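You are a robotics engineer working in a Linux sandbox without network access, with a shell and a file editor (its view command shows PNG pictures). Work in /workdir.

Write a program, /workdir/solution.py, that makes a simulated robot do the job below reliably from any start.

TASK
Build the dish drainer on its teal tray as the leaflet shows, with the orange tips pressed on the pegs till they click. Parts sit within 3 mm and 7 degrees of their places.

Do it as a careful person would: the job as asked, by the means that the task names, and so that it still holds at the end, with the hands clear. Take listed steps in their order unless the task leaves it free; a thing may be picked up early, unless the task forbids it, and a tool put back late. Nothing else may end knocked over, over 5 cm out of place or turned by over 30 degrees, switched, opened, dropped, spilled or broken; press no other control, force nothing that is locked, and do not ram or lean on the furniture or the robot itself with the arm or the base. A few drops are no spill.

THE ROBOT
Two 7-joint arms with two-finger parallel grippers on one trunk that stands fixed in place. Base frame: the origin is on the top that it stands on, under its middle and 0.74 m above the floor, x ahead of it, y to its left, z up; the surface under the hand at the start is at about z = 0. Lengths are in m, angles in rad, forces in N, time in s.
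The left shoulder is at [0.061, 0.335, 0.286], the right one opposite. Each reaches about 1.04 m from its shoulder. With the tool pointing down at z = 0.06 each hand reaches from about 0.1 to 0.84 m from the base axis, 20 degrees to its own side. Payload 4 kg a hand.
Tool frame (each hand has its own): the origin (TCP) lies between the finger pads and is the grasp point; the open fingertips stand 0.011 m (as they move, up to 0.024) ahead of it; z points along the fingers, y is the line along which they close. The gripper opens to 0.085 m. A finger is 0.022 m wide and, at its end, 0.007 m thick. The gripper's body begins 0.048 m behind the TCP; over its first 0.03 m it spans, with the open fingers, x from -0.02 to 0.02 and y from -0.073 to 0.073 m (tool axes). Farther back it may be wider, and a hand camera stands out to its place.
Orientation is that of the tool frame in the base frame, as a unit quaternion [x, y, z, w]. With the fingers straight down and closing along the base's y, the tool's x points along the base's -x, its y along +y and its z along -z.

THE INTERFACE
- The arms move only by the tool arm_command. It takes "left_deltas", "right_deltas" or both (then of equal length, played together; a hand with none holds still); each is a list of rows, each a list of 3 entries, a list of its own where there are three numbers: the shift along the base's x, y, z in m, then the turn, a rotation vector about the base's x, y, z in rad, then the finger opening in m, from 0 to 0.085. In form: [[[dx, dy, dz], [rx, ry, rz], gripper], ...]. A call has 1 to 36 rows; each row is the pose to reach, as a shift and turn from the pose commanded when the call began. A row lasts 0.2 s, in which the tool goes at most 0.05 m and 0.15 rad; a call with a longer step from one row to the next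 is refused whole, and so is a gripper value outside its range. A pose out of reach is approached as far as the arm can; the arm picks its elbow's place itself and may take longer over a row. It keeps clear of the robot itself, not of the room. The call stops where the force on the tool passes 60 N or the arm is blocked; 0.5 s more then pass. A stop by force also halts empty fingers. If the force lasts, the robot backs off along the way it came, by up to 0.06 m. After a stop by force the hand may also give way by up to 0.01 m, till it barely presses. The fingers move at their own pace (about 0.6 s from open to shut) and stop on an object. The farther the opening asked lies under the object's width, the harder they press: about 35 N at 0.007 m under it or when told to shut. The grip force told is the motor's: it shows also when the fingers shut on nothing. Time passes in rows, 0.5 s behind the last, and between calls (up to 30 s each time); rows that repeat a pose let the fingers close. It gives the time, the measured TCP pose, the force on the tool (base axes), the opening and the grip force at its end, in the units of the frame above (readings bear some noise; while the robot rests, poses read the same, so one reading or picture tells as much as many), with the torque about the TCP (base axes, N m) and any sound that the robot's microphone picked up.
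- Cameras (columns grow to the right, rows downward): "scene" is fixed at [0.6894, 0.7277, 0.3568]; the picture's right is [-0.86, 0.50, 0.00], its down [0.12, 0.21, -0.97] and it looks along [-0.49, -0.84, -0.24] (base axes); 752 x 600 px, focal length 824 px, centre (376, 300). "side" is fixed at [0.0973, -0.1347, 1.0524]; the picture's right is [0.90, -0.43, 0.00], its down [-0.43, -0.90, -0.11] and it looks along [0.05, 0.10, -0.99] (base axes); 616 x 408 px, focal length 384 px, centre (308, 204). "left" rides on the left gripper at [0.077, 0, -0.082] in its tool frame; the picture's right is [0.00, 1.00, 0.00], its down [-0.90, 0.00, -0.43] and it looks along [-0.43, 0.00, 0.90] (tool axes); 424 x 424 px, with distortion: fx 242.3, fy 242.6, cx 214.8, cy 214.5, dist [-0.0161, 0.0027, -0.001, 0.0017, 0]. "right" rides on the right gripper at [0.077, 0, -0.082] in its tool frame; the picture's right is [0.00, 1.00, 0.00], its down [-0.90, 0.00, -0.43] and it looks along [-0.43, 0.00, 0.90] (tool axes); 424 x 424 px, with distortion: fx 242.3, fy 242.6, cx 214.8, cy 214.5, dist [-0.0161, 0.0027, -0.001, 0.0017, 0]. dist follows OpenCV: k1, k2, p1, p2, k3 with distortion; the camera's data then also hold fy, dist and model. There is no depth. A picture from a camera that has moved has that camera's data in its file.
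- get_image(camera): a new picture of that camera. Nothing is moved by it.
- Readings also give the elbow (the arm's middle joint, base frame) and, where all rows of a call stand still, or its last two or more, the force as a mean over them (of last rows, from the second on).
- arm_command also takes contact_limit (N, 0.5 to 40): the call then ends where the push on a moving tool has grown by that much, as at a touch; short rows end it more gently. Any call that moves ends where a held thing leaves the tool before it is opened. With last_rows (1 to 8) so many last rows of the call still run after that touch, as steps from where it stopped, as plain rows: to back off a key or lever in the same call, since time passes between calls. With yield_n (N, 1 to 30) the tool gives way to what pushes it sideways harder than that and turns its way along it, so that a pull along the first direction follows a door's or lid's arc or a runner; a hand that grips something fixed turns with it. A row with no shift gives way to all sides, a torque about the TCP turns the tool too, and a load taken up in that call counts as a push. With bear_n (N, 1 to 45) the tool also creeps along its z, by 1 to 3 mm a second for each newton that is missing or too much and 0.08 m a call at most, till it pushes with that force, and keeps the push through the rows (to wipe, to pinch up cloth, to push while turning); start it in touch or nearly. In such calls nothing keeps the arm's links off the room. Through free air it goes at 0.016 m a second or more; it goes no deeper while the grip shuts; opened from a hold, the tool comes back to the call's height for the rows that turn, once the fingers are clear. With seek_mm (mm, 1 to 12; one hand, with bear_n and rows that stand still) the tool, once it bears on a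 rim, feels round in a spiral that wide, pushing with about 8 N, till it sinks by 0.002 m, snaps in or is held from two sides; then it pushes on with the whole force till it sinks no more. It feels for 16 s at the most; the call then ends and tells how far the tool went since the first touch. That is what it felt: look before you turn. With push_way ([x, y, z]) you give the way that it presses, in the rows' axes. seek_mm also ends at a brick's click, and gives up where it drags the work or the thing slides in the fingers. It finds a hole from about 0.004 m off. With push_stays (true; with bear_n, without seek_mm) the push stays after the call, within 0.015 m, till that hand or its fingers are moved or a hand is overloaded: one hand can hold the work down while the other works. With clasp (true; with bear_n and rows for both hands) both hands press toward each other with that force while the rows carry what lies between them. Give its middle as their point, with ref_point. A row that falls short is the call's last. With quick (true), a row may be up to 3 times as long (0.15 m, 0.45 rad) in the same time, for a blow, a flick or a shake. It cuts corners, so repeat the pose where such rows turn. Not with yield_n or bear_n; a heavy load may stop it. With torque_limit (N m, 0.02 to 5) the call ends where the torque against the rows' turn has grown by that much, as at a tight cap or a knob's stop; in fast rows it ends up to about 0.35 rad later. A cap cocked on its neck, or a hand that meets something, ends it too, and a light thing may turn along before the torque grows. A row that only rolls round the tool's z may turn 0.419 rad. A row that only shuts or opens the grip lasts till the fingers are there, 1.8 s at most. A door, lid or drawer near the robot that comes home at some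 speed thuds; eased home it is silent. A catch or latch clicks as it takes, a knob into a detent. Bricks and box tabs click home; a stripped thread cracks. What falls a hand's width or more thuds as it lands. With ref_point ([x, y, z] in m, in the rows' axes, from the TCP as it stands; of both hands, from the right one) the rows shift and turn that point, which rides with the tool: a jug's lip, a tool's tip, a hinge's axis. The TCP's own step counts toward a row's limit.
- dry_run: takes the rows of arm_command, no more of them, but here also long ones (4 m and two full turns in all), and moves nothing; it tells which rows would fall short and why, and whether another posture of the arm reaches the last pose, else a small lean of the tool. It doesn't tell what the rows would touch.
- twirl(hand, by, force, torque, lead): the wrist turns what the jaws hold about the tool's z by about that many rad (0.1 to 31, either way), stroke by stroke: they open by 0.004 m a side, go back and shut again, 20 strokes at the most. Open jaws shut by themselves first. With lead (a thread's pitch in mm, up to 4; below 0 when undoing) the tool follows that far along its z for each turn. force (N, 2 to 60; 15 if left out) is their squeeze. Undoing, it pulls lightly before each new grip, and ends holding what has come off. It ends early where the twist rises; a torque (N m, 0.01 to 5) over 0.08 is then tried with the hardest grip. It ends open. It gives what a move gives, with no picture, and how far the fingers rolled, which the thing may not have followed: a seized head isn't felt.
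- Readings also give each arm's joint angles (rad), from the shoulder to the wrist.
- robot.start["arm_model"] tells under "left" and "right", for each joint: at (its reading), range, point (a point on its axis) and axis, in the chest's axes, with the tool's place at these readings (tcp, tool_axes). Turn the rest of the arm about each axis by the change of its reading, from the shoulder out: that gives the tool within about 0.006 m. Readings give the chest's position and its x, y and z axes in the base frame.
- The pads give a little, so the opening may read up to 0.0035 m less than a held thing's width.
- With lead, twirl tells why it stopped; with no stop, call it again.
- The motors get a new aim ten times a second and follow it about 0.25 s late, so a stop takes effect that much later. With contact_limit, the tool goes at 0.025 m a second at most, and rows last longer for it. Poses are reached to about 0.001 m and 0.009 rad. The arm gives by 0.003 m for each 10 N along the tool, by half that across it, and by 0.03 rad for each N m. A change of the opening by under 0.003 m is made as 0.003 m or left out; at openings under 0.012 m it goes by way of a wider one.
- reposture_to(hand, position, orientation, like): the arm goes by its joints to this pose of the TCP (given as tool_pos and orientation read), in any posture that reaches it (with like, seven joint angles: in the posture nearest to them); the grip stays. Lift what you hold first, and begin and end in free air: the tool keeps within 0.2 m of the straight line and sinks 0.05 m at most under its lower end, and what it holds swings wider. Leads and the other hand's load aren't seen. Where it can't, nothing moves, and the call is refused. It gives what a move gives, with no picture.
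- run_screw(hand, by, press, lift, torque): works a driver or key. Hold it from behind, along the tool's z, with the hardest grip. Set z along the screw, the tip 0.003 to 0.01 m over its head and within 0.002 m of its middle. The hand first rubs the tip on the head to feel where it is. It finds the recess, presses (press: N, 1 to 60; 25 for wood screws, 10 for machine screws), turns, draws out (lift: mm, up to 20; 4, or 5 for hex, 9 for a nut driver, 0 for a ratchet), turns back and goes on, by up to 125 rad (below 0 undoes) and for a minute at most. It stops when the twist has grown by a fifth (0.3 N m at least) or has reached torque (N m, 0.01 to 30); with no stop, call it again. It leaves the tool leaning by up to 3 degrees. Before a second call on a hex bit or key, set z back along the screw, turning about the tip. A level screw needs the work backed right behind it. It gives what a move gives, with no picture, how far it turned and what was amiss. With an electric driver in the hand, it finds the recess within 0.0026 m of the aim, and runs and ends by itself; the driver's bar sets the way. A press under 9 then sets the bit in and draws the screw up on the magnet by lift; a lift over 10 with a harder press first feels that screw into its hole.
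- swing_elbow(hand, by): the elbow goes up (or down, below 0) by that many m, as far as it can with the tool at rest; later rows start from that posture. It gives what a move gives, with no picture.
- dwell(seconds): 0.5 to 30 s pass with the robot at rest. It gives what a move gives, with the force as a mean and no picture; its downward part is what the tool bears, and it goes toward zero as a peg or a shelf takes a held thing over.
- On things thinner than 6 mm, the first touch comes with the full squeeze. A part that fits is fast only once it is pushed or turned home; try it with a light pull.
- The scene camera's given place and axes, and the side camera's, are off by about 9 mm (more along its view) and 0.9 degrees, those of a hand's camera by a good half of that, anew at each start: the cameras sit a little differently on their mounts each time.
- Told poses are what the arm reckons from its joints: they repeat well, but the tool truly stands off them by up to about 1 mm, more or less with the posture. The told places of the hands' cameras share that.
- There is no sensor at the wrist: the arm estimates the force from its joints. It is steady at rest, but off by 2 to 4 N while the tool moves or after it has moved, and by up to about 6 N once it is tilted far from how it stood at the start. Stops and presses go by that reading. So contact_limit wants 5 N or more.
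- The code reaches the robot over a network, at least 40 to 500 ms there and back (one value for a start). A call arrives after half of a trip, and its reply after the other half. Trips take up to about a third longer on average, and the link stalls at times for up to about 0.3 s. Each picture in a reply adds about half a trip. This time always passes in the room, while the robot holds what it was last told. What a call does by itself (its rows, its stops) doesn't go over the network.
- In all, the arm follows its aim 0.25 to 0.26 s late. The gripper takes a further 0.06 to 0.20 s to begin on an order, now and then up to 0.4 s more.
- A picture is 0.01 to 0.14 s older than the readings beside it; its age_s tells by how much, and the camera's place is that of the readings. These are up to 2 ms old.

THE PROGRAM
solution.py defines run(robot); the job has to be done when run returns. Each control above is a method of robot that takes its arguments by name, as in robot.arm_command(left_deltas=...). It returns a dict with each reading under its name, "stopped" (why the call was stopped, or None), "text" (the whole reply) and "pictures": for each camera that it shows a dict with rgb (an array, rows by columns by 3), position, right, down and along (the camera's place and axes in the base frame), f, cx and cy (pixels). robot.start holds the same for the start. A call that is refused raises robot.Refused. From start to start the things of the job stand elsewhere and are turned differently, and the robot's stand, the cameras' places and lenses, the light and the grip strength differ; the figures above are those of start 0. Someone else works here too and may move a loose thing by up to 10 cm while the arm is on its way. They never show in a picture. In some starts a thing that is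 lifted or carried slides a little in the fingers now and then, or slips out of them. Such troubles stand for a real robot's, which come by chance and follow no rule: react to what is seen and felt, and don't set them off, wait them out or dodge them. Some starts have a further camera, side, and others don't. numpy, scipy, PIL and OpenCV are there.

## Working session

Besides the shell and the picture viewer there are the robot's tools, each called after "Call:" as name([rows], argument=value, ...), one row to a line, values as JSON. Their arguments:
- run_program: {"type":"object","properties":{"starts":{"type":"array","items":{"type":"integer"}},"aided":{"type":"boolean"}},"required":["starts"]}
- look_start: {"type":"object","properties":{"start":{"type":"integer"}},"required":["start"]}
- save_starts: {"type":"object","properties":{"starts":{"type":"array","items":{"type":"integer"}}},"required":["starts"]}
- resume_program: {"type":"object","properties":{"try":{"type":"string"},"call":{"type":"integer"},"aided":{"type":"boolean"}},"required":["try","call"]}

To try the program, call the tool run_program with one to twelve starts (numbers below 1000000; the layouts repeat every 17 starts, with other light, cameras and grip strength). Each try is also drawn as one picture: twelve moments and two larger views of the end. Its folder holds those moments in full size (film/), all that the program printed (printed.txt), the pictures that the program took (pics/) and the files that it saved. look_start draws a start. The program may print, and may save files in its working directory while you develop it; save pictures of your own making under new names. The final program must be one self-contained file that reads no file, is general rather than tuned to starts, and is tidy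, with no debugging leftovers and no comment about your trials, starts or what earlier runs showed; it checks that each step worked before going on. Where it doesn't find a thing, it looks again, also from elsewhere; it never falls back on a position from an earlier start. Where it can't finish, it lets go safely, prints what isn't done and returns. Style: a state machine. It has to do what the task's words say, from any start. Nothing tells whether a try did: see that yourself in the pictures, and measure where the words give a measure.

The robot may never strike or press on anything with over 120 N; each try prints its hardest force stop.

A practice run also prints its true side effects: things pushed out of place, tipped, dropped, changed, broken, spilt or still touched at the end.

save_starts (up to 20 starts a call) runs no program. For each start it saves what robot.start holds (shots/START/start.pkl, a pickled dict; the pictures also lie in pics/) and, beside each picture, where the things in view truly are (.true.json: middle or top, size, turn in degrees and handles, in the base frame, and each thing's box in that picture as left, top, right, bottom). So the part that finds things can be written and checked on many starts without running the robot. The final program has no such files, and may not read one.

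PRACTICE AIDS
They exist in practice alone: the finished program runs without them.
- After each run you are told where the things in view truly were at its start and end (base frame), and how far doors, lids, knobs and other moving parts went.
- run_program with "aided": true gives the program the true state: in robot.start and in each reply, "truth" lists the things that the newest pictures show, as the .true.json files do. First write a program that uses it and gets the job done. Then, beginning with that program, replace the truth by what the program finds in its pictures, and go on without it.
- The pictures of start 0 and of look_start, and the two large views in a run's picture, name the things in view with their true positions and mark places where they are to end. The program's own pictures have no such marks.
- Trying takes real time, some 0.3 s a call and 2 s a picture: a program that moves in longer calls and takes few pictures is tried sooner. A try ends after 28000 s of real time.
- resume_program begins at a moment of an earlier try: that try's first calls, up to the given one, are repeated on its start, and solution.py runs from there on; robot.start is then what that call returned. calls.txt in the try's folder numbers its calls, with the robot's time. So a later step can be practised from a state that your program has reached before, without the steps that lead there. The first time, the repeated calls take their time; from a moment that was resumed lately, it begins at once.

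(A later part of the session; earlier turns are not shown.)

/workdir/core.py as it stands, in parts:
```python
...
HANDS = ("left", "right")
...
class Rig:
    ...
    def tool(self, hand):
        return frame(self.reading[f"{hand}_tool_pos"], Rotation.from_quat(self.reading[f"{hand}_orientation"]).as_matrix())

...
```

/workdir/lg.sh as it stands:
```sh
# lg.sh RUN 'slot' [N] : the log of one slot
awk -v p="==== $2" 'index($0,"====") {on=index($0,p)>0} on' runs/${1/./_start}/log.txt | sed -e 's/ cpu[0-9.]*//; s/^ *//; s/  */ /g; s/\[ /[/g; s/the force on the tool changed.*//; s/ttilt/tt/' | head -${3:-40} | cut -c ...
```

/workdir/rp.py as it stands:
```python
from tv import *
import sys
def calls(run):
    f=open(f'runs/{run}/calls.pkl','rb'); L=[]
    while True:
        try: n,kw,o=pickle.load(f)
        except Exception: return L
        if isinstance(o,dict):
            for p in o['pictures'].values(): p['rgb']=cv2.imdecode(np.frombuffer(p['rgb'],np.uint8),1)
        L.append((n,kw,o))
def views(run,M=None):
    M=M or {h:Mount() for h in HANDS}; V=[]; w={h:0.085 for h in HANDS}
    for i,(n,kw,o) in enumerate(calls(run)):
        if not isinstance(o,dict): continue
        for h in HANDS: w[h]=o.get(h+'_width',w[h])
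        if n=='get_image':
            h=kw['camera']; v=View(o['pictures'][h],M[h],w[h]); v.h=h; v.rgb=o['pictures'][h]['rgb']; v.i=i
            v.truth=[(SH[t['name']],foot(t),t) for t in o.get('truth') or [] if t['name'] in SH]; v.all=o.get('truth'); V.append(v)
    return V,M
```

```bash
cd /workdir; bash lg.sh 013.2 "peg 2" 24; echo;  bash lg.sh 013.2 "tip 2" 24; echo; bash lg.sh 013.2 "cutlery" 24;  cat > tr.py <<'E'
# tr.py RUN a b name : true places along the calls
from rp import *
L=calls(sys.argv[1].replace('.','_start')); a,b=map(int,sys.argv[2:4]); last=None
for i in range(a-1,b):
    n,kw,o=L[i]
    if not isinstance(o,dict): print(i+1,n,o); continue
    T=[(np.round(np.array(t['centre'])*1000).astype(int).tolist(),t['yaw'],t['tilt']) for t in o.get('truth') or [] if sys.argv[4] in t['name']]
    h=next((h for h in HANDS if h+'_deltas' in kw),None)
    print(i+1,n[:3],h and len(kw[h+'_deltas']),o.get('clock',''),h and (np.round(np.array(o[h+'_tool_pos'])*1000).astype(int).tolist(),o[h+'_width']),(o.get('stopped') or '')[:70],o.get('heard') or '',T if T!=last else ''); last=T
E
```

```text
choose -> APPROACH #201 t428 ==== peg 2 right lean 23 cost 0.9 at [210. -218. 9.] tilt 0.2
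#203 peg stand ok q0.58 s216 d[-0.2 0.2 0.2] r0.1 tilt 0.1 err [-1.4 -0. 1.1] tt 0
#203 peg ok q0.54 s80 d[0.1 0.4 -0.2] r0.4 tilt 0.4 err [-1.5 0.3 -0.1] tt 0
approach -> GRASP #203 t434 
#206 peg ok q0.59 s87 d[-0.1 0.1 -1.8] r0.7 tilt 1.0 err [-2.2 0.2 -1.9] tt 0
grasp -> CARRY #208 t442 
#210 tray ok q0.65 s118 d[2.2 1.4 1.1] r0.1 tilt 0.1 err [0.4 1. -0.2] tt 0
#210 peg ok q0.55(0.43/0.55) s103 d[-18.1 5.9 -22.2] r10.9 tilt 10.2 err [-11.5 3. -24.3] tt 1
carry -> ALIGN #210 t446 misfit [3.1 -20.8 103. ] lean 10.2 w12.0
#212 tray ok q0.69 s158 d[-1.5 0.1 -1.1] r0.1 tilt 0.1 err [-1.1 1.1 -1.3] tt 0
#212 peg ok q0.59(0.45/0.59) s100 d[-4.4 0.4 -8.3] r4.6 tilt 0.4 err [-10.3 3.8 -34.5] tt 10
#214 tray ok q0.80 s128 d[-0.1 0. 0.2] r0.0 tilt 0.1 err [-1.2 1.1 -1.2] tt 0
#214 peg ok q0.52(0.44/0.52) s90 d[-1.7 -1. -3.9] r2.0 tilt 1.7 err [-12.6 2.9 -37.9] tt 10
#216 tray ok q0.80 s113 d[0.3 0.2 0.3] r0.0 tilt 0.1 err [-0.9 1.3 -0.9] tt 0
#216 peg ok q0.53(0.53/0.55) s93 d[-1.1 -0.7 -0.1] r0.6 tilt 0.6 err [-14.2 3.6 -37.8] tt 8
#218 tray ok q0.78 s117 d[-0.1 -0.3 -0.3] r0.0 tilt 0.1 err [-1. 1. -1.1] tt 0
#218 peg ok q0.54(0.54/0.54) s92 d[-1.5 -0.6 -0.4] r1.0 tilt 0.7 err [-14.8 3.9 -38.9] tt 9
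align -> INSERT #218 t456 misfit [0.5 -1.3 23.4] lean 0.8 w12.0
insert -> PRESS #219 t459 misfit [0.5 -1.3 23.4] lean 0.8 w12.0 left -1.7
#220 tray ok q0.80 s121 d[-0.1 0.2 0.4] r0.1 tilt 0.0 err [-1. 1.2 -0.8] tt 0
#220 peg ok q0.50 s76 d[-0.1 -0.4 -0.6] r0.8 tilt 0.8 err [-13.4 3.6 -37.5] tt 9
press -> RELEASE #220 t459 left -2.0
release -> CHECK #222 t462 
#223 tray ok q0.81 s126 d[0.3 -0. -0.4] r0.0 tilt 0.1 err [-0.8 1.2 -1.1] tt 0

choose -> APPROACH #267 t534 ==== tip 2 left lean 0 cost 1.5 at [437. 219. -2.] tilt 0.2
#273 tip ok q0.63 s47 d[-0.6 -2.4 -0.1] r0.0 tilt 0.2 err [1. -0.1 -3.1] tt 0
approach -> GRASP #273 t554 
#276 tip ok q0.57 s58 d[0.7 -0.3 0.9] r0.1 tilt 0.2 err [1.8 -0.3 -2.1] tt 0
grasp -> CARRY #278 t566 
#280 tray ok q0.81 s97 d[2.3 -0.7 -0.4] r0.3 tilt 0.1 err [0.3 -0.3 -1.6] tt 0
#280 peg NO q0.20 s55 d[0.1 -0.1 -0.2] r2.8 tilt 4.0 err [-0.3 -1.3 1.5] tt 31
#280 tip ok q0.64(0.64/0.64) s58 d[-0.1 -0.4 -0.4] r0.5 tilt 0.5 err [0.5 -2. -2.5] tt 0
carry -> ALIGN #280 t570 misfit [-1.5 -2.2 40. ] lean 2.2 w18.8
#282 tray ok q0.81 s98 d[0. -0.2 -0.1] r0.0 tilt 0.1 err [0.4 -0.5 -1.7] tt 0
#282 peg NO q0.20 s41 d[-0.3 -0.6 -0.3] r4.1 tilt 2.5 err [-0.3 -1.4 1.4] tt 31
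#282 tip ok q0.63(0.63/0.63) s58 d[-0.4 -0.1 -0.6] r0.7 tilt 0.1 err [0.6 -2.2 -2.7] tt 0
#284 tray ok q0.80 s97 d[0.3 -0.2 0.1] r0.0 tilt 0.1 err [0.6 -0.7 -1.6] tt 0
#284 peg NO q0.21 s33 d[0. 0.2 -0.7] r2.6 tilt 4.4 err [-0. -1.6 1.5] tt 31
#284 tip ok q0.61(0.61/0.61) s58 d[0.1 -0.3 -0.5] r0.7 tilt 0.5 err [0.6 -2.4 -2.3] tt 0
align -> INSERT #284 t574 misfit [-0.4 0.2 14.2] lean 2.1 w18.8
insert -> PRESS #285 t577 misfit [-0.4 0.2 14.2] lean 2.1 w18.8 left -2.9
#286 play {'bear_n': 25, 'push_way': [0, 0, -1]} off [-0.1 -0.2 -29.8] F[3.4, 0.6, -1.2] w18.8 SHORT [0.552, 0.588, -0.99, 2.171, 0.749, 0.764, 1.737]
#287 play {'bear_n': 35, 'push_way': [0, 0, -1]} off [-0.2 -0.1 -29.6] F[1.2, -1.5, -4.3] w18.8 SHORT [0.623, 0.641, -0.897, 2.204, 0.848, 0.682, 1.64
press RAISED Blocked() line raise Blocked
left -62.3
recover -> CARRY #288 t582 
#290 tray ok q0.76 s100 d[-0.4 0.4 0.1] r0.0 tilt 0.1 err [0.3 -0.3 -1.6] tt 0
#290 peg NO q0.19 s54 d[-0.2 -0.8 -0.1] r5.1 tilt 3.3 err [-21.4 -54.3 -1.4] tt 0

choose -> APPROACH #118 t268 ==== cutlery cup left lean 0 cost 0.3 at [243. -116. 1.] tilt 0.7
#120 cup ok q0.82 s120 d[-0.9 -0.5 -0.5] r0.3 tilt 0.6 err [-0.7 0.3 0.5] tt 0
approach -> GRASP #120 t272 
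#123 cup ok q0.67 s139 d[-0.3 0.3 -1.3] r0.2 tilt 0.4 err [-1.1 0.5 -0.9] tt 0
grasp -> CARRY #125 t282 
#127 tray ok q0.74 s121 d[0. 0.6 -0.1] r0.2 tilt 0.1 err [-0.9 0.7 -1.1] tt 0
#127 cup ok q0.69(0.69/0.69) s139 d[0. 1.1 -0.3] r0.2 tilt 0.2 err [-1.2 0.6 -1.1] tt 0
carry -> ALIGN #127 t284 misfit [0.2 0.2 126.4] lean 0.3 w54.0
#128 play {'contact_limit': 10} off [0.3 0.9 56.2] F[0.7, -2.1, -1.3] w43.5 stopped in row 5 (left hand): the held thing left the tool; the commanded 
align RAISED Blocked() line raise Blocked
recover -> FIND #129 t288 
search cup q0.54 s286 [224. -7. 5.] t1 | q0.46 s286 [225. -8. 5.] t0 | q0.43 s288 [222. -5. 5.] t0 | q0.40 s156 [190. 9. 33.] t90 | q0.38 s188 [207. -
find -> CHOOSE #136 t304 
choose -> APPROACH #136 t304 ==== cutlery cup left lean 0 cost 0.1 at [224. -7. 5.] tilt 1.0
#138 cup ok q0.70 s105 d[-1.7 -0.4 0.5] r0.4 tilt 1.0 err [-1.9 1.6 -8.1] tt 0
approach -> GRASP #138 t313 
#141 cup ok q0.52 s122 d[-0.2 0.6 3.2] r0.4 tilt 0.8 err [-2.1 2. -4.9] tt 0
grasp -> CARRY #143 t322 
#145 tray ok q0.73 s123 d[-0.2 0.3 -0.2] r0.1 tilt 0.1 err [-1.1 1. -1.3] tt 0
#145 cup ok q0.65(0.65/0.64) s141 d[1.8 0.2 4. ] r0.1 tilt 0.2 err [-0.7 1. -0.8] tt 0
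carry -> ALIGN #145 t324 misfit [0.3 -2.5 130.6] lean 0.2 w54.0
#147 tray ok q0.74 s81 d[0.2 0. -0.6] r0.1 tilt 0.2 err [-0.8 1. -1.9] tt 0
#147 cup ok q0.67(0.67/0.66) s141 d[0.6 0.9 -0.1] r0.0 tilt 0.2 err [-0.4 0.5 -1.4] tt 0
#149 tray ok q0.71 s78 d[-0. -0. 0.] r0.1 tilt 0.2 err [-0.9 1. -1.8] tt 0
```

```bash
cd /workdir; wc -l src/*.py; cat src/a_geom.py src/b_kit.py
```

```text
   88 src/a_geom.py
  236 src/b_kit.py
   95 src/c_arm.py
  302 src/d_vision.py
  267 src/e_plan.py
   65 src/f_rig.py
  122 src/g_table.py
  425 src/h_job.py
 1600 total
import enum
import functools
import heapq
import itertools
import math
from dataclasses import dataclass, field

import cv2
import numpy as np
from scipy.spatial.transform import Rotation

MM = 0.001
DEG = math.pi / 180
HANDS = ("left", "right")


# ---------------------------------------------------------------- poses

def shift(x=0.0, y=0.0, z=0.0):
    """4x4 translations; the arguments broadcast."""
    xyz = np.stack(np.broadcast_arrays(x, y, z), -1)
    pose = np.tile(np.eye(4), xyz.shape[:-1] + (1, 1))
    pose[..., :3, 3] = xyz
    return pose


def turn(axis, angle):
    """4x4 rotations about the axis "x", "y" or "z"."""
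    i, j = {"x": (1, 2), "y": (2, 0), "z": (0, 1)}[axis]
    pose = np.tile(np.eye(4), np.shape(angle) + (1, 1))
    pose[..., i, i] = pose[..., j, j] = np.cos(angle)
    pose[..., j, i] = np.sin(angle)
    pose[..., i, j] = -np.sin(angle)
    return pose


def frame(position, rotation):
    pose = np.eye(4)
    pose[:3, :3], pose[:3, 3] = rotation, position
    return pose


def inverse(pose):
    return np.linalg.inv(pose)


def moved(pose, points):
    """Points (n, 3) taken through one pose or a stack of poses."""
    return points @ np.swapaxes(pose[..., :3, :3], -1, -2) + pose[..., None, :3, 3]


def nudged(pose, step):
    """Poses shifted by step[:3] and turned about their own origin by step[3:], in base axes."""
    step = np.asarray(step, float)
    result = np.tile(pose, step.shape[:-1] + (1, 1))
    result[..., :3, :3] = Rotation.from_rotvec(step[..., 3:]).as_matrix() @ pose[:3, :3]
    result[..., :3, 3] += step[..., :3]
    return result


def difference(to, start):
    """The step for which nudged(start, step) is `to`."""
    spin = Rotation.from_matrix(to[:3, :3] @ start[:3, :3].T).as_rotvec()
    return np.r_[to[:3, 3] - start[:3, 3], spin]


def gap(a, b):
    """Distance and angle between two poses."""
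    step = difference(a, b)
    return np.linalg.norm(step[:3]), np.linalg.norm(step[3:])


def levelled(pose):
    """The nearest pose that stands upright on the table."""
    return shift(*pose[:2, 3]) @ turn("z", math.atan2(pose[1, 0], pose[0, 0]))


def unit(vectors):
    return vectors / np.maximum(np.linalg.norm(vectors, axis=-1, keepdims=True), 1e-12)


def grid(*axes):
    """All combinations of the values on the axes, one array for each axis."""
    return [a.ravel() for a in np.meshgrid(*axes, indexing="ij")]


TOOL_DOWN = turn("y", math.pi)



# ---------------------------------------------------------------- shapes

TEAL, PALE, GREY, PAPER, ORANGE, YELLOW, WOOD, DARK = range(8)


class Solids:
    """Boxes and cylinders (round about their z), each with a pose and half sizes."""

    def __init__(self, poses=(), halves=(), rounds=()):
        self.poses = np.reshape(poses, (-1, 4, 4))
        self.halves = np.reshape(halves, (-1, 3))
        self.rounds = np.array(rounds, bool)

    def __add__(self, other):
        return Solids(np.r_[self.poses, other.poses], np.r_[self.halves, other.halves],
                      np.r_[self.rounds, other.rounds])

    def at(self, pose):
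        return Solids(pose @ self.poses, self.halves, self.rounds)

    def grown(self, by):
        return Solids(self.poses, self.halves + by, self.rounds)

    def near(self, point, within):
        keep = self.distances(point[None])[:, 0] < within
        return Solids(self.poses[keep], self.halves[keep], self.rounds[keep])

    def local(self, points):
        return (points - self.poses[:, None, :3, 3]) @ self.poses[:, :3, :3]

    def distances(self, points):
        """Signed distance from each solid (rows) to each point (columns)."""
        local = np.abs(self.local(points))
        local[self.rounds, :, 0] = np.hypot(local[self.rounds, :, 0], local[self.rounds, :, 1])
        beyond = local - self.halves[:, None]
        beyond[self.rounds, :, 1] = -1
        return np.linalg.norm(np.maximum(beyond, 0), axis=-1) + np.minimum(beyond.max(-1), 0)

    def distance(self, points):
        return self.distances(points).min(0, initial=1.0)

    def hide(self, eye, points):
        """Which of the points lie behind or inside a solid, seen from the eye."""
        start = self.local(eye[None])
        way = self.local(points) - start + 1e-12
        middle, spread = -start / way, self.halves[:, None] / np.abs(way)
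        flat = (way[..., :2] ** 2).sum(-1)
        closest = -(way[..., :2] * start[..., :2]).sum(-1) / flat
        chord = closest ** 2 + (self.halves[:, :1] ** 2 - (start[..., :2] ** 2).sum(-1)) / flat
        middle[self.rounds, :, :2] = closest[self.rounds, :, None]
        spread[self.rounds, :, :2] = np.sqrt(np.maximum(chord[self.rounds, :, None], 0))
        enter, leave = (middle - spread).max(-1), (middle + spread).min(-1)
        return (np.maximum(enter, 0) < np.minimum(leave, 1)).any(0)

    def skin(self, spacing):
        """Points along the long edges and round the rims, for clearance tests."""
        points = []
        for pose, half, is_round in zip(self.poses, self.halves, self.rounds):
            heights = np.linspace(-1, 1, 2 + int(2 * half[2] / max(spacing, half[:2].min())))
            angle, z = grid(np.arange(8) * math.pi / 4, heights)
            across = np.c_[np.cos(angle), np.sin(angle)]
            points.append(moved(pose, np.c_[across if is_round else np.round(across), z] * half))
        return np.concatenate(points)


class Shape:
    """A rigid thing: solids that hide and collide, and edge samples that show in a picture.

    It is described in mm. An edge sample holds a point, the edge's direction, the way into the
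    material (none for the side of a tube), the radius that the edge is rounded with, the colour on
    its inner side and whether it also shows where it is not part of the outline.
    """

    def __init__(self, name, colour, spacing=3.0):
        self.name, self.colour, self.spacing = name, colour, spacing
        self.solids, self.edges = Solids(), np.zeros((0, 12))

    def solid(self, pose, half, is_round=False):
        scaled = frame(pose[:3, 3] * MM, pose[:3, :3])
        self.solids += Solids(scaled, np.multiply(half, MM), [is_round])

    def samples(self, points, along, inward=(0, 0, 0), radius=0.0, colour=None, inner=False):
        rows = np.zeros((len(points), 12))
        rows[:, :3], rows[:, 3:6], rows[:, 6:9] = points * MM, unit(along), unit(np.array(inward, float))
        rows[:, 9:] = radius * MM, self.colour if colour is None else colour, inner
        self.edges = np.r_[self.edges, rows]

    def line(self, start, end, inward=(0, 0, 0), **look):
        way = np.subtract(end, start)
        count = max(1, round(np.linalg.norm(way) / self.spacing))
        self.samples(start + np.outer((np.arange(count) + 0.5) / count, way), way, inward, **look)

    def ring(self, pose, radius, rise, **look):
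        """A circle round the pose's z; its material lies above it (rise 1) or below it (rise -1)."""
        angle = np.linspace(0, 2 * math.pi, 24, endpoint=False)
        out = np.c_[np.cos(angle), np.sin(angle), 0 * angle]
        axes = pose[:3, :3].T
        self.samples(moved(pose, out * radius), np.cross([0, 0, 1], out) @ axes, ([0, 0, rise] - out) @ axes, **look)

    def rod(self, start, end, radius, ends=(), colour=None, outline=True, inner=False):
        """A cylinder; `ends` holds -1 where its first rim shows and 1 where its last one does."""
        way = np.subtract(end, start)
        half = np.linalg.norm(way) / 2
        pose = frame(np.add(start, end) / 2, Rotation.align_vectors([way], [[0, 0, 1]])[0].as_matrix())
        self.solid(pose, (radius, radius, half), True)
        if outline:
            self.line(start, end, radius=radius, colour=colour)
            self.line(end, start, radius=radius, colour=colour)
        for side in ends:
            self.ring(pose @ shift(z=side * half), radius, -side, colour=colour, inner=inner and side > 0)

    def block(self, low, high):
        self.solid(shift(*np.add(low, high) / 2), np.subtract(high, low) / 2)

    def outline(self, low, high, rounding=0.0, top=False):
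        """The twelve edges of a box; with `top` the upper four also count inside the outline."""
        middle, half = np.add(low, high) / 2, np.subtract(high, low) / 2 - rounding
        for axis in range(3):
            for corner in zip(*grid([-1, 1], [-1, 1])):
                out, way = np.insert(corner, axis, 0), np.eye(3)[axis]
                start, end = middle + half * (out - way), middle + half * (out + way)
                self.line(start, end, -out, radius=rounding, inner=top and out[2] > 0)

    def carrying(self, riders, with_edges):
        """This shape joined with others, given as (shape, pose) pairs; a filled socket shows no rim."""
        whole = Shape(self.name, self.colour)
        whole.solids, whole.edges = self.solids, self.edges
        for shape, pose in riders:
            whole.solids += shape.solids.at(pose)
            whole.edges = whole.edges[shape.solids.at(pose).distance(whole.edges[:, :3]) > 1.8 * MM]
            if with_edges:
                rows = shape.edges.copy()
                rows[:, :9] = (rows[:, :9].reshape(-1, 3) @ pose[:3, :3].T).reshape(-1, 9)
                rows[:, :3] += pose[:3, 3]
                whole.edges = np.r_[whole.edges, rows]
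        return whole


# ---------------------------------------------------------------- the kit (mm)

HOOP_SOCKETS = (-108.5, -76.5, -44.5, -12.5)
PEG_SOCKETS = ((36, 42), (96, -42), (36, -42))
RECESS = (96.5, 25.5)


def tray_shape():
    tray = Shape("tray", TEAL, 4.0)
    tray.block((-135, -72, 0), (135, 72, 18))
    tray.outline((-135, -72, 0), (135, 72, 18))
    x, y = RECESS
    tray.block((x - 30.5, y - 37.5, 17), (x + 30.5, y + 37.5, 26))
    sockets = [(x, y, 30, 8, 4.3) for x in HOOP_SOCKETS for y in (-40, 40)]
    for x, y, top, outer, bore in sockets + [(x, y, 34, 10.5, 6.3) for x, y in PEG_SOCKETS]:
        tray.rod((x, y, 12), (x, y, top - 1.6), outer, outline=False)
        tray.ring(shift(x, y, top - 1.6), bore, 0, colour=DARK, inner=True)
    return tray


def hoop_shape():
    hoop = Shape("hoop", PALE)
    hoop.rod((0, -19, 84.5), (0, 19, 84.5), 6.5, ends=(-1, 1), colour=GREY)
    for side in (-1, 1):
        bend = [(0, side * (25 + 15 * math.cos(a)), 69.5 + 15 * math.sin(a)) for a in np.arange(5) * math.pi / 8]
        hoop.rod((0, side * 40, 0), bend[0], 4, ends=(-1,))
        for start, end in zip(bend, bend[1:] + [(0, side * 20, 84.5)]):
            hoop.rod(start, end, 4)
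        hoop.ring(shift(0, side * 20, 84.5) @ turn("x", -side * math.pi / 2), 4, 1, inner=True)
    return hoop


def cup_shape():
    cup = Shape("cup", PALE, 4.0)
    cup.outline((-27, -34, 0), (27, 34, 78), top=True)
    cup.block((-27, -34, 0), (27, 34, 4))
    for side in (-1, 1):
        cup.block((side * 25.5 - 1.5, -34, 0), (side * 25.5 + 1.5, 34, 78))
        cup.block((-27, side * 32.5 - 1.5, 0), (27, side * 32.5 + 1.5, 78))
        cup.line((side * 24, -31, 78), (side * 24, 31, 78), (side, 0, -1), inner=True)
        cup.line((-24, side * 31, 78), (24, side * 31, 78), (0, side, -1), inner=True)
    return cup


def divider_shape():
    divider = Shape("divider", YELLOW)
    divider.block((-23.3, -1.7, 0), (23.3, 1.7, 76))
    divider.outline((-23.3, -1.7, 0), (23.3, 1.7, 76))
    divider.block((-13.2, -5.2, 76), (13.2, 5.2, 93.2))
    divider.outline((-14, -6, 76), (14, 6, 94), rounding=2.5)
    return divider


def peg_shape():
    peg = Shape("peg", WOOD)
    peg.rod((0, 0, 0), (0, 0, 94.5), 6, ends=(-1, 1), inner=True)
    peg.rod((0, 0, 94.5), (0, 0, 104), 4, ends=(1,), inner=True)
    return peg


def tip_shape():
    tip = Shape("tip", ORANGE, 2.0)
    tip.rod((0, 0, 0), (0, 0, 13.5), 9.5, ends=(-1, 1))
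    tip.rod((0, 0, 13.5), (0, 0, 17), 6, ends=(1,), outline=False, inner=True)
    return tip


def stand_shape(name, half_x, half_y, height):
    stand = Shape(name, WOOD, 5.0)
    stand.block((-half_x, -half_y, 0), (half_x, half_y, height))
    stand.outline((-half_x, -half_y, 0), (half_x, half_y, height), top=True)
    return stand


def leaflet_shape():
    """A page that leans back on a prop, with its foot along x."""
    leaflet = Shape("leaflet", PAPER, 10.0)
    page = shift(0, -96, 6.5) @ turn("x", 60 * DEG)
    leaflet.solid(page @ shift(0, 148, -8), (211, 152, 8))
    leaflet.block((-211, -20, 0), (211, 96, 100))
    corners = moved(page, np.array([(-211, 0, 0), (211, 0, 0), (211, 300, 0), (-211, 300, 0)], float))
    for start, end in zip(corners, np.roll(corners, -1, 0)):
        leaflet.line(start, end, corners.mean(0) - (start + end) / 2, inner=True)
    return leaflet


TRAY, HOOP, CUP, DIVIDER, PEG, TIP, LEAFLET = (
    make() for make in (tray_shape, hoop_shape, cup_shape, divider_shape, peg_shape, tip_shape, leaflet_shape))
WALL = Shape("wall", PALE)
WALL.block((0, -1000, 0), (200, 1000, 1000))
HOOP_STAND = stand_shape("hoop stand", 75, 52, 26)
PEG_STAND = stand_shape("peg stand", 32, 90, 28)
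STOCK = {
    HOOP_STAND: [(HOOP, shift(x * MM, 0, 8 * MM)) for x in (-60, -20, 20, 60)],
    PEG_STAND: [(DIVIDER, shift(0, 66 * MM, 8 * MM))] + [(PEG, shift(0, y * MM, 8 * MM)) for y in (20, -24, -68)],
}
```

```bash
cd /workdir; cat src/d_vision.py
```

```text
# ---------------------------------------------------------------- pictures

POLARITY = {TEAL: 2 * unit(np.array([-1.0, 0.7, 0.3])), DARK: unit(np.array([-1.0, -1.0, -1.0]))}
PIXEL_ERROR = 1.0
WORKSPACE = ((-0.1, 0.76), (-0.72, 0.72))


def ramp(value, zero, one):
    return np.clip((value - zero) / (one - zero), 0, 1)


def pick(image, pixels):
    """The image's values at subpixel places."""
    flat = pixels.reshape(-1, pixels.shape[-2], 2).astype(np.float32)
    values = cv2.remap(image, flat, None, cv2.INTER_LINEAR, borderMode=cv2.BORDER_REPLICATE)
    return values.reshape(pixels.shape[:-1] + image.shape[2:])


def colour_maps(image):
    """For each pixel, how well it suits each colour of the kit, judged against the table's wood."""
    logs = np.log(image + 6)
    tone = np.dstack([logs[..., 0] - logs[..., 1], logs[..., 2] - logs[..., 1], logs.mean(-1)])
    wooden = (tone[..., 0] > 0.05) & (tone[..., 1] < -0.12) & (tone[..., 1] > -0.9) & (tone[..., 2] > 3.8)
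    table = np.median(tone[wooden], 0) if wooden.sum() > 500 else np.array([0.25, -0.35, 4.8])
    red, blue, light = np.moveaxis(tone - table, -1, 0)
    maps = {
        TEAL: ramp(red, -0.25, -0.5),
        PALE: ramp(red, -0.6, -0.45) * ramp(red, 0.2, 0.08) * ramp(blue, -0.7, -0.4) * ramp(light, -1.2, -0.7),
        GREY: ramp(red, -0.6, -0.45) * ramp(red, 0.05, -0.08) * ramp(blue, -0.1, 0.08) * ramp(light, 0.3, 0),
        PAPER: ramp(red, -0.6, -0.45) * ramp(red, 0.03, -0.06) * ramp(light, -0.5, -0.2),
        ORANGE: ramp(red, 0.15, 0.35),
        YELLOW: ramp(blue, -0.3, -0.6) * ramp(red, 0.4, 0.25),
        WOOD: ramp(np.abs(red), 0.35, 0.2) * ramp(np.abs(blue), 0.55, 0.35) * ramp(light, -1.8, -1.3),
        DARK: ramp(light, -0.3, -0.8),
    }
    return np.array([maps[colour] for colour in sorted(maps)], np.float32), math.exp(table[2])


@dataclass
class Mount:
    """How a hand's camera differs from what the robot tells: shift, turn and focal length."""
    error: np.ndarray = field(default_factory=lambda: np.zeros(7))


class View:
    """One undistorted picture with its camera and the hand that shows in it."""

    def __init__(self, picture, mount, width):
        axes = Rotation.from_matrix(np.c_[picture["right"], picture["down"], picture["along"]]).as_matrix()
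        self.told, self.mount = frame(picture["position"], axes), mount
        self.focal = np.array([picture["f"], picture.get("fy", picture["f"])])
        self.centre = np.array([picture["cx"], picture["cy"]]) - 0.5
        self.tool = self.told @ inverse(CAMERA_ON_TOOL)
        self.hand = hand_solids(round(max(width, 0) / MM)).at(self.tool)
        rgb = np.asarray(picture["rgb"], np.float32)
        self.size = np.array(rgb.shape[1::-1])
        lens = frame([0, 0, 0], np.r_[np.c_[np.diag(self.focal), self.centre], [[0, 0, 1]]])[:3, :3]
        places = cv2.initUndistortRectifyMap(lens, np.array(picture.get("dist", np.zeros(5)), float), None, lens,
                                             rgb.shape[1::-1], cv2.CV_32FC1)
        rgb = np.maximum(cv2.remap(rgb, *places, cv2.INTER_CUBIC, borderMode=cv2.BORDER_REPLICATE), 0)
        soft = cv2.GaussianBlur(rgb, (0, 0), 0.8)
        self.colours, brightness = colour_maps(soft)
        self.sharp, self.soft = cv2.GaussianBlur(rgb, (0, 0), 0.5) / brightness, soft / brightness

    def camera(self, error=None):
        error = self.mount.error if error is None else error
        return self.told @ nudged(np.eye(4), error[:6])

    def project(self, pose, points, error=None):
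        """Pixels of points of a thing at a pose, or at each of a stack of poses."""
        error = self.mount.error if error is None else error
        seen = moved(inverse(self.camera(error)) @ pose, points)
        return seen[..., :2] / np.maximum(seen[..., 2:], 0.01) * self.focal * (1 + error[6]) + self.centre

    def inside(self, pixels, border=4):
        return ((pixels > border) & (pixels < self.size - 1 - border)).all(-1)

    def on_level(self, pixels, height):
        """Where the rays of these pixels meet a level plane."""
        camera = self.camera()
        flat = (pixels - self.centre) / (self.focal * (1 + self.mount.error[6]))
        rays = np.c_[flat, np.ones(len(flat))] @ camera[:3, :3].T
        return camera[:3, 3] + rays * (height - camera[2, 3]) / np.minimum(rays[:, 2:], -1e-3)

    def suits(self, colours, pixels):
        """How well the picture suits the colour of each sample (last axis) at these pixels."""
        stacked = np.clip(pixels, 0, self.size - 1) + np.c_[0 * colours, colours * self.size[1]]
        return pick(self.colours.reshape(-1, self.size[0]), stacked)


# ---------------------------------------------------------------- finding shapes in pictures

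@dataclass
class Trace:
    """The edge samples of a shape that show in a view, with their outward normals in the picture."""
    view: View
    points: np.ndarray
    normals: np.ndarray
    colours: np.ndarray
    weights: np.ndarray


def trace(view, shape, pose, others, thinning=1):
    rows = shape.edges[::thinning]
    eye = (inverse(pose) @ view.camera())[:3, 3]
    sight = unit(rows[:, :3] - eye)
    across = np.cross(rows[:, 3:6], sight)
    foreshortening = np.linalg.norm(across, axis=1)
    across, inward = unit(across), rows[:, 6:9]
    lean = (across * inward).sum(1)
    out = np.where(lean[:, None] > 0, -across, across)
    points = rows[:, :3] + rows[:, 9:10] * out
    in_outline = np.abs(lean) >= 0.7 * np.linalg.norm(inward, axis=1)
    pixels = view.project(pose, points)
    keep = (in_outline | (rows[:, 11] > 0)) & (foreshortening > 0.08) & view.inside(pixels)
    keep[keep] = ~shape.solids.grown(-0.4 * MM).hide(eye, points[keep])
    in_hand = view.hand.distance(moved(pose, rows[::8, :3])).min() < 8 * MM
    blockers = view.hand.grown(-MM if in_hand else MM) + others
    keep[keep] = ~blockers.hide(view.camera()[:3, 3], moved(pose, points[keep]))
    points, pixels = points[keep], pixels[keep]
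    along = view.project(pose, points + MM * rows[keep, 3:6]) - pixels
    normals = unit(along[:, ::-1] * [1, -1])
    normals *= np.sign((normals * (view.project(pose, points + MM * out[keep]) - pixels)).sum(1))[:, None]
    weights = np.minimum(np.linalg.norm(along, axis=1), 1) * np.where(in_outline[keep] | (rows[keep, 10] == DARK), 1, 0.6)
    return Trace(view, points, normals, rows[keep, 10].astype(int), weights)


def strength(step, colours):
    """The size of a colour step from outside to inside, with its sign where that is known."""
    size = np.sqrt((step ** 2).sum(-1))
    for colour, way in POLARITY.items():
        size = np.where(colours == colour, np.maximum(step @ way, 0), size)
    return size


def support(traces, poses, slack):
    """For each pose, the share of the edges that have their contrast within `slack` pixels."""
    total, weight = np.zeros(len(poses)), 10.0
    for t in traces:
        if len(t.points):
            pixels = t.view.project(poses, t.points)
            inner, outer = pixels - slack * t.normals, pixels + slack * t.normals
            step = strength(pick(t.view.soft, inner) - pick(t.view.soft, outer), t.colours) ** 2
            suits = t.view.suits(t.colours, inner) * t.view.inside(pixels, 0)
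            total += (step / (step + 0.22 ** 2) * (0.15 + 0.85 * suits)) @ t.weights
            weight += t.weights.sum()
    return total / weight


def measure(t, pose, reach):
    """Where each edge truly lies along its normal, and how clear it is (0 to 1)."""
    pixels = t.view.project(pose, t.points)
    offsets = np.arange(-reach - 1, reach + 1.01, 0.5)
    places = pixels + offsets[:, None, None] * t.normals
    sideways = t.normals[:, ::-1] * [1, -1] * np.where(t.colours == DARK, 0.3, 0.9)[:, None]
    profile = sum(pick(t.view.sharp, places + k * sideways) for k in (-1, 0, 1)) / 3
    step = strength(profile[:-2] - profile[2:], t.colours)
    before, peak, after = step[:-2], step[1:-1], step[2:]
    suits = 0.15 + 0.85 * t.view.suits(t.colours, places[2:-2] - np.where(t.colours == TEAL, 2.5, 1.5)[:, None] * t.normals)
    merit = peak * suits * ((peak >= before) & (peak >= after))
    best = np.argmax(merit * np.exp(-(offsets[2:-2, None] / reach) ** 2), 0), np.arange(len(pixels))
    bend = np.maximum(2 * peak[best] - before[best] - after[best], 1e-6)
    offset = offsets[2:-2][best[0]] + np.clip(0.25 * (after[best] - before[best]) / bend, -0.25, 0.25)
    clear = peak[best] ** 2 / (peak[best] ** 2 + 0.07 ** 2) * suits[best] * (merit[best] > 0)
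    return pixels + offset[:, None] * t.normals, clear


def solve(misses, start, spread, weights, tolerance):
    """Robust least squares for parameters whose prior is 0 +- spread."""
    values = start.copy()
    for _ in range(4):
        miss = misses(values)
        slope = np.stack([misses(values + 0.01 * spread * way) - miss for way in np.eye(len(values))], 1) / 0.01
        trust = weights / (1 + (miss / tolerance) ** 2) / PIXEL_ERROR ** 2
        information = slope.T @ (trust[:, None] * slope) + np.eye(len(values))
        values = values - spread * np.linalg.solve(information, slope.T @ (trust * miss) + values / spread)
    return values


@dataclass
class Fit:
    pose: np.ndarray
    quality: float  # the share of the edges in view that lie where they should
    shown: float  # how much edge is in view


def spread_of(shift_mm, turn_deg):
    return np.r_[np.multiply(shift_mm, MM * np.ones(3)), np.multiply(turn_deg, DEG * np.ones(3))]


def fit(shape, pose, views, others, spread, pivot=None):
    """The pose near `pose` that suits the views; `spread` is its doubt about the `pivot` frame."""
    pivot = pose if pivot is None else pivot
    from_pivot = inverse(pivot) @ pose
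    others = others.near(pose[:3, 3], 0.35)
    random = np.random.default_rng(0)

    def posed(step):
        return pivot @ nudged(np.eye(4), step) @ from_pivot

    def roughed(step, rounds):
        for scale, slack in rounds:
            steps = step + np.r_[np.zeros((1, 6)), random.normal(size=(400, 6))] * scale * spread
            traces = [trace(view, shape, posed(step), others, 2) for view in views]
            step = steps[np.argmax(support(traces, posed(steps), slack) - 0.004 * ((steps / spread) ** 2).sum(1))]
        return step

    def refined(step):
        for reach in (3, 2, 2):
            traces = [t for t in (trace(view, shape, posed(step), others) for view in views) if len(t.points)]
            if not traces:
                return 0.0, Fit(pose, 0.0, 0.0)
            found = [measure(t, posed(step), reach) for t in traces]
            clear = np.concatenate([c * t.weights for t, (_, c) in zip(traces, found)])

            def misses(values):
                at = posed(values)
                return np.concatenate([((t.view.project(at, t.points) - places) * t.normals).sum(1)
                                       for t, (places, _) in zip(traces, found)])

            step = solve(misses, step, spread, clear, reach / 3)
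        shown = sum(t.weights.sum() for t in traces)
        quality = clear @ np.exp(-(misses(step) / 1.2) ** 2) / (shown + 5)
        return quality - 0.004 * ((step / spread) ** 2).sum(), Fit(posed(step), quality, shown)

    schedules = ([], [(0.6, 2.2), (0.25, 1.6)], [(1.2, 3.0), (0.5, 2.2), (0.2, 1.6)], [(1.6, 3.0), (0.6, 2.2), (0.2, 1.6)])
    return max((refined(roughed(np.zeros(6), rounds)) for rounds in schedules), key=lambda pair: pair[0])[1]


def patches(views, others, colour, height, size, count):
    """Places on a level plane where the views agree on a patch of a colour, about `size` across."""
    if not views:
        return []
    cell = min(size / 4, 15 * MM)
    xs, ys = np.arange(*WORKSPACE[0], cell), np.arange(*WORKSPACE[1], cell)
    points = np.c_[(*grid(xs, ys), np.full(len(xs) * len(ys), height))]
    pixels = [view.project(np.eye(4), points).reshape(len(xs), len(ys), 2) for view in views]
    seen = np.array([view.inside(places).ravel() for view, places in zip(views, pixels)])
    values = seen * [pick(view.colours[colour], places).ravel() for view, places in zip(views, pixels)]
    coloured = values.max(0) > 0.5
    for view, shows in zip(views, seen):
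        for batch in np.array_split(np.flatnonzero(shows & coloured), 4):
            shows[batch] = ~(view.hand.grown(2 * MM) + others).hide(view.camera()[:3, 3], points[batch])
    level = ((values * seen).sum(0) / (seen.sum(0) + 0.3)).reshape(len(xs), len(ys)) ** 2
    level = cv2.GaussianBlur(level, (0, 0), size / cell / 4) - cv2.GaussianBlur(level, (0, 0), size / cell)
    peaks = np.flatnonzero((level >= cv2.dilate(level, np.ones((5, 5)))) & (level > 0.015))
    return points[peaks[np.argsort(-level.ravel()[peaks])][:count]]


def best_views(views, shape, pose, others, count):
    shown = np.array([trace(view, shape, pose, others, 4).weights.sum() for view in views])
    return [views[i] for i in np.argsort(-shown)[:count] if shown[i] > 0]


def search(shape, guesses, radius, views, others, spread, count):
    """Up to `count` different fits, best first, of a shape that lies within `radius` of a guessed pose.

    The guesses come as one stack of poses for each place.
    """
    stride = max(3 * MM, radius / 9)
    offsets = np.arange(-radius, radius + MM, stride)
    shifts, thinning, ranked = shift(*grid(offsets, offsets)), 1 + len(shape.edges) // 200, []
    for stack in guesses:
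        near = others.near(stack[0, :3, 3], 0.3)
        clear = best_views(views, shape, stack[0], near, 4)
        for guess in stack:
            traces = [trace(view, shape, guess, near, thinning) for view in clear[:3]]
            merit = support(traces, shifts @ guess, 1.3 + stride / (4 * MM))
            ranked.append((merit.max(), shifts[np.argmax(merit)] @ guess, clear))
    tried, fits, middle = [], [], shape.edges[None, :, :3].mean(1)
    for _, pose, clear in sorted(ranked, key=lambda entry: -entry[0]):
        if len(tried) < count and all(gap(pose, other)[0] > 15 * MM or gap(pose, other)[1] > 0.3 for other in tried):
            tried.append(pose)
            fits.append(fit(shape, pose, clear, others, spread, frame(moved(pose, middle)[0], np.eye(3))))
    return sorted(fits, key=lambda found: -found.quality)


def calibrate(shape, pose, views):
    """Sets the views' common mount from a shape that lies flat on the table; gives the shape's pose."""
    mount, nothing, pose = views[0].mount, Solids(), levelled(pose)
    poses = [fit(shape, pose, [view], nothing, spread_of((9, 9, 7), (1, 1, 2.5))).pose for view in views]
    spread = np.r_[spread_of(5, 0.6), 0.008, 0.03, 0.03, 0.2]
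    values = np.r_[mount.error, np.zeros(3)]

    def posed(values):
        return pose @ shift(*values[7:9]) @ turn("z", values[9])

    for tolerance in (10, 2, 0.7, 0.7):
        traces = [trace(view, shape, own, nothing) for view, own in zip(views, poses)]
        found = [measure(t, own, 2) for t, own in zip(traces, poses)]

        def misses(values):
            return np.concatenate([((t.view.project(posed(values), t.points, values[:7]) - places) * t.normals).sum(1)
                                   for t, (places, _) in zip(traces, found)])

        clear = np.concatenate([c * t.weights for t, (_, c) in zip(traces, found)])
        values = solve(misses, values, spread, 0.2 * clear, tolerance)
        if tolerance <= 2:
            mount.error, poses = values[:7], [posed(values)] * len(views)
    return Fit(posed(values), clear @ np.exp(-(misses(values) / 1.2) ** 2) / sum(t.weights.sum() for t in traces), 1.0)
```

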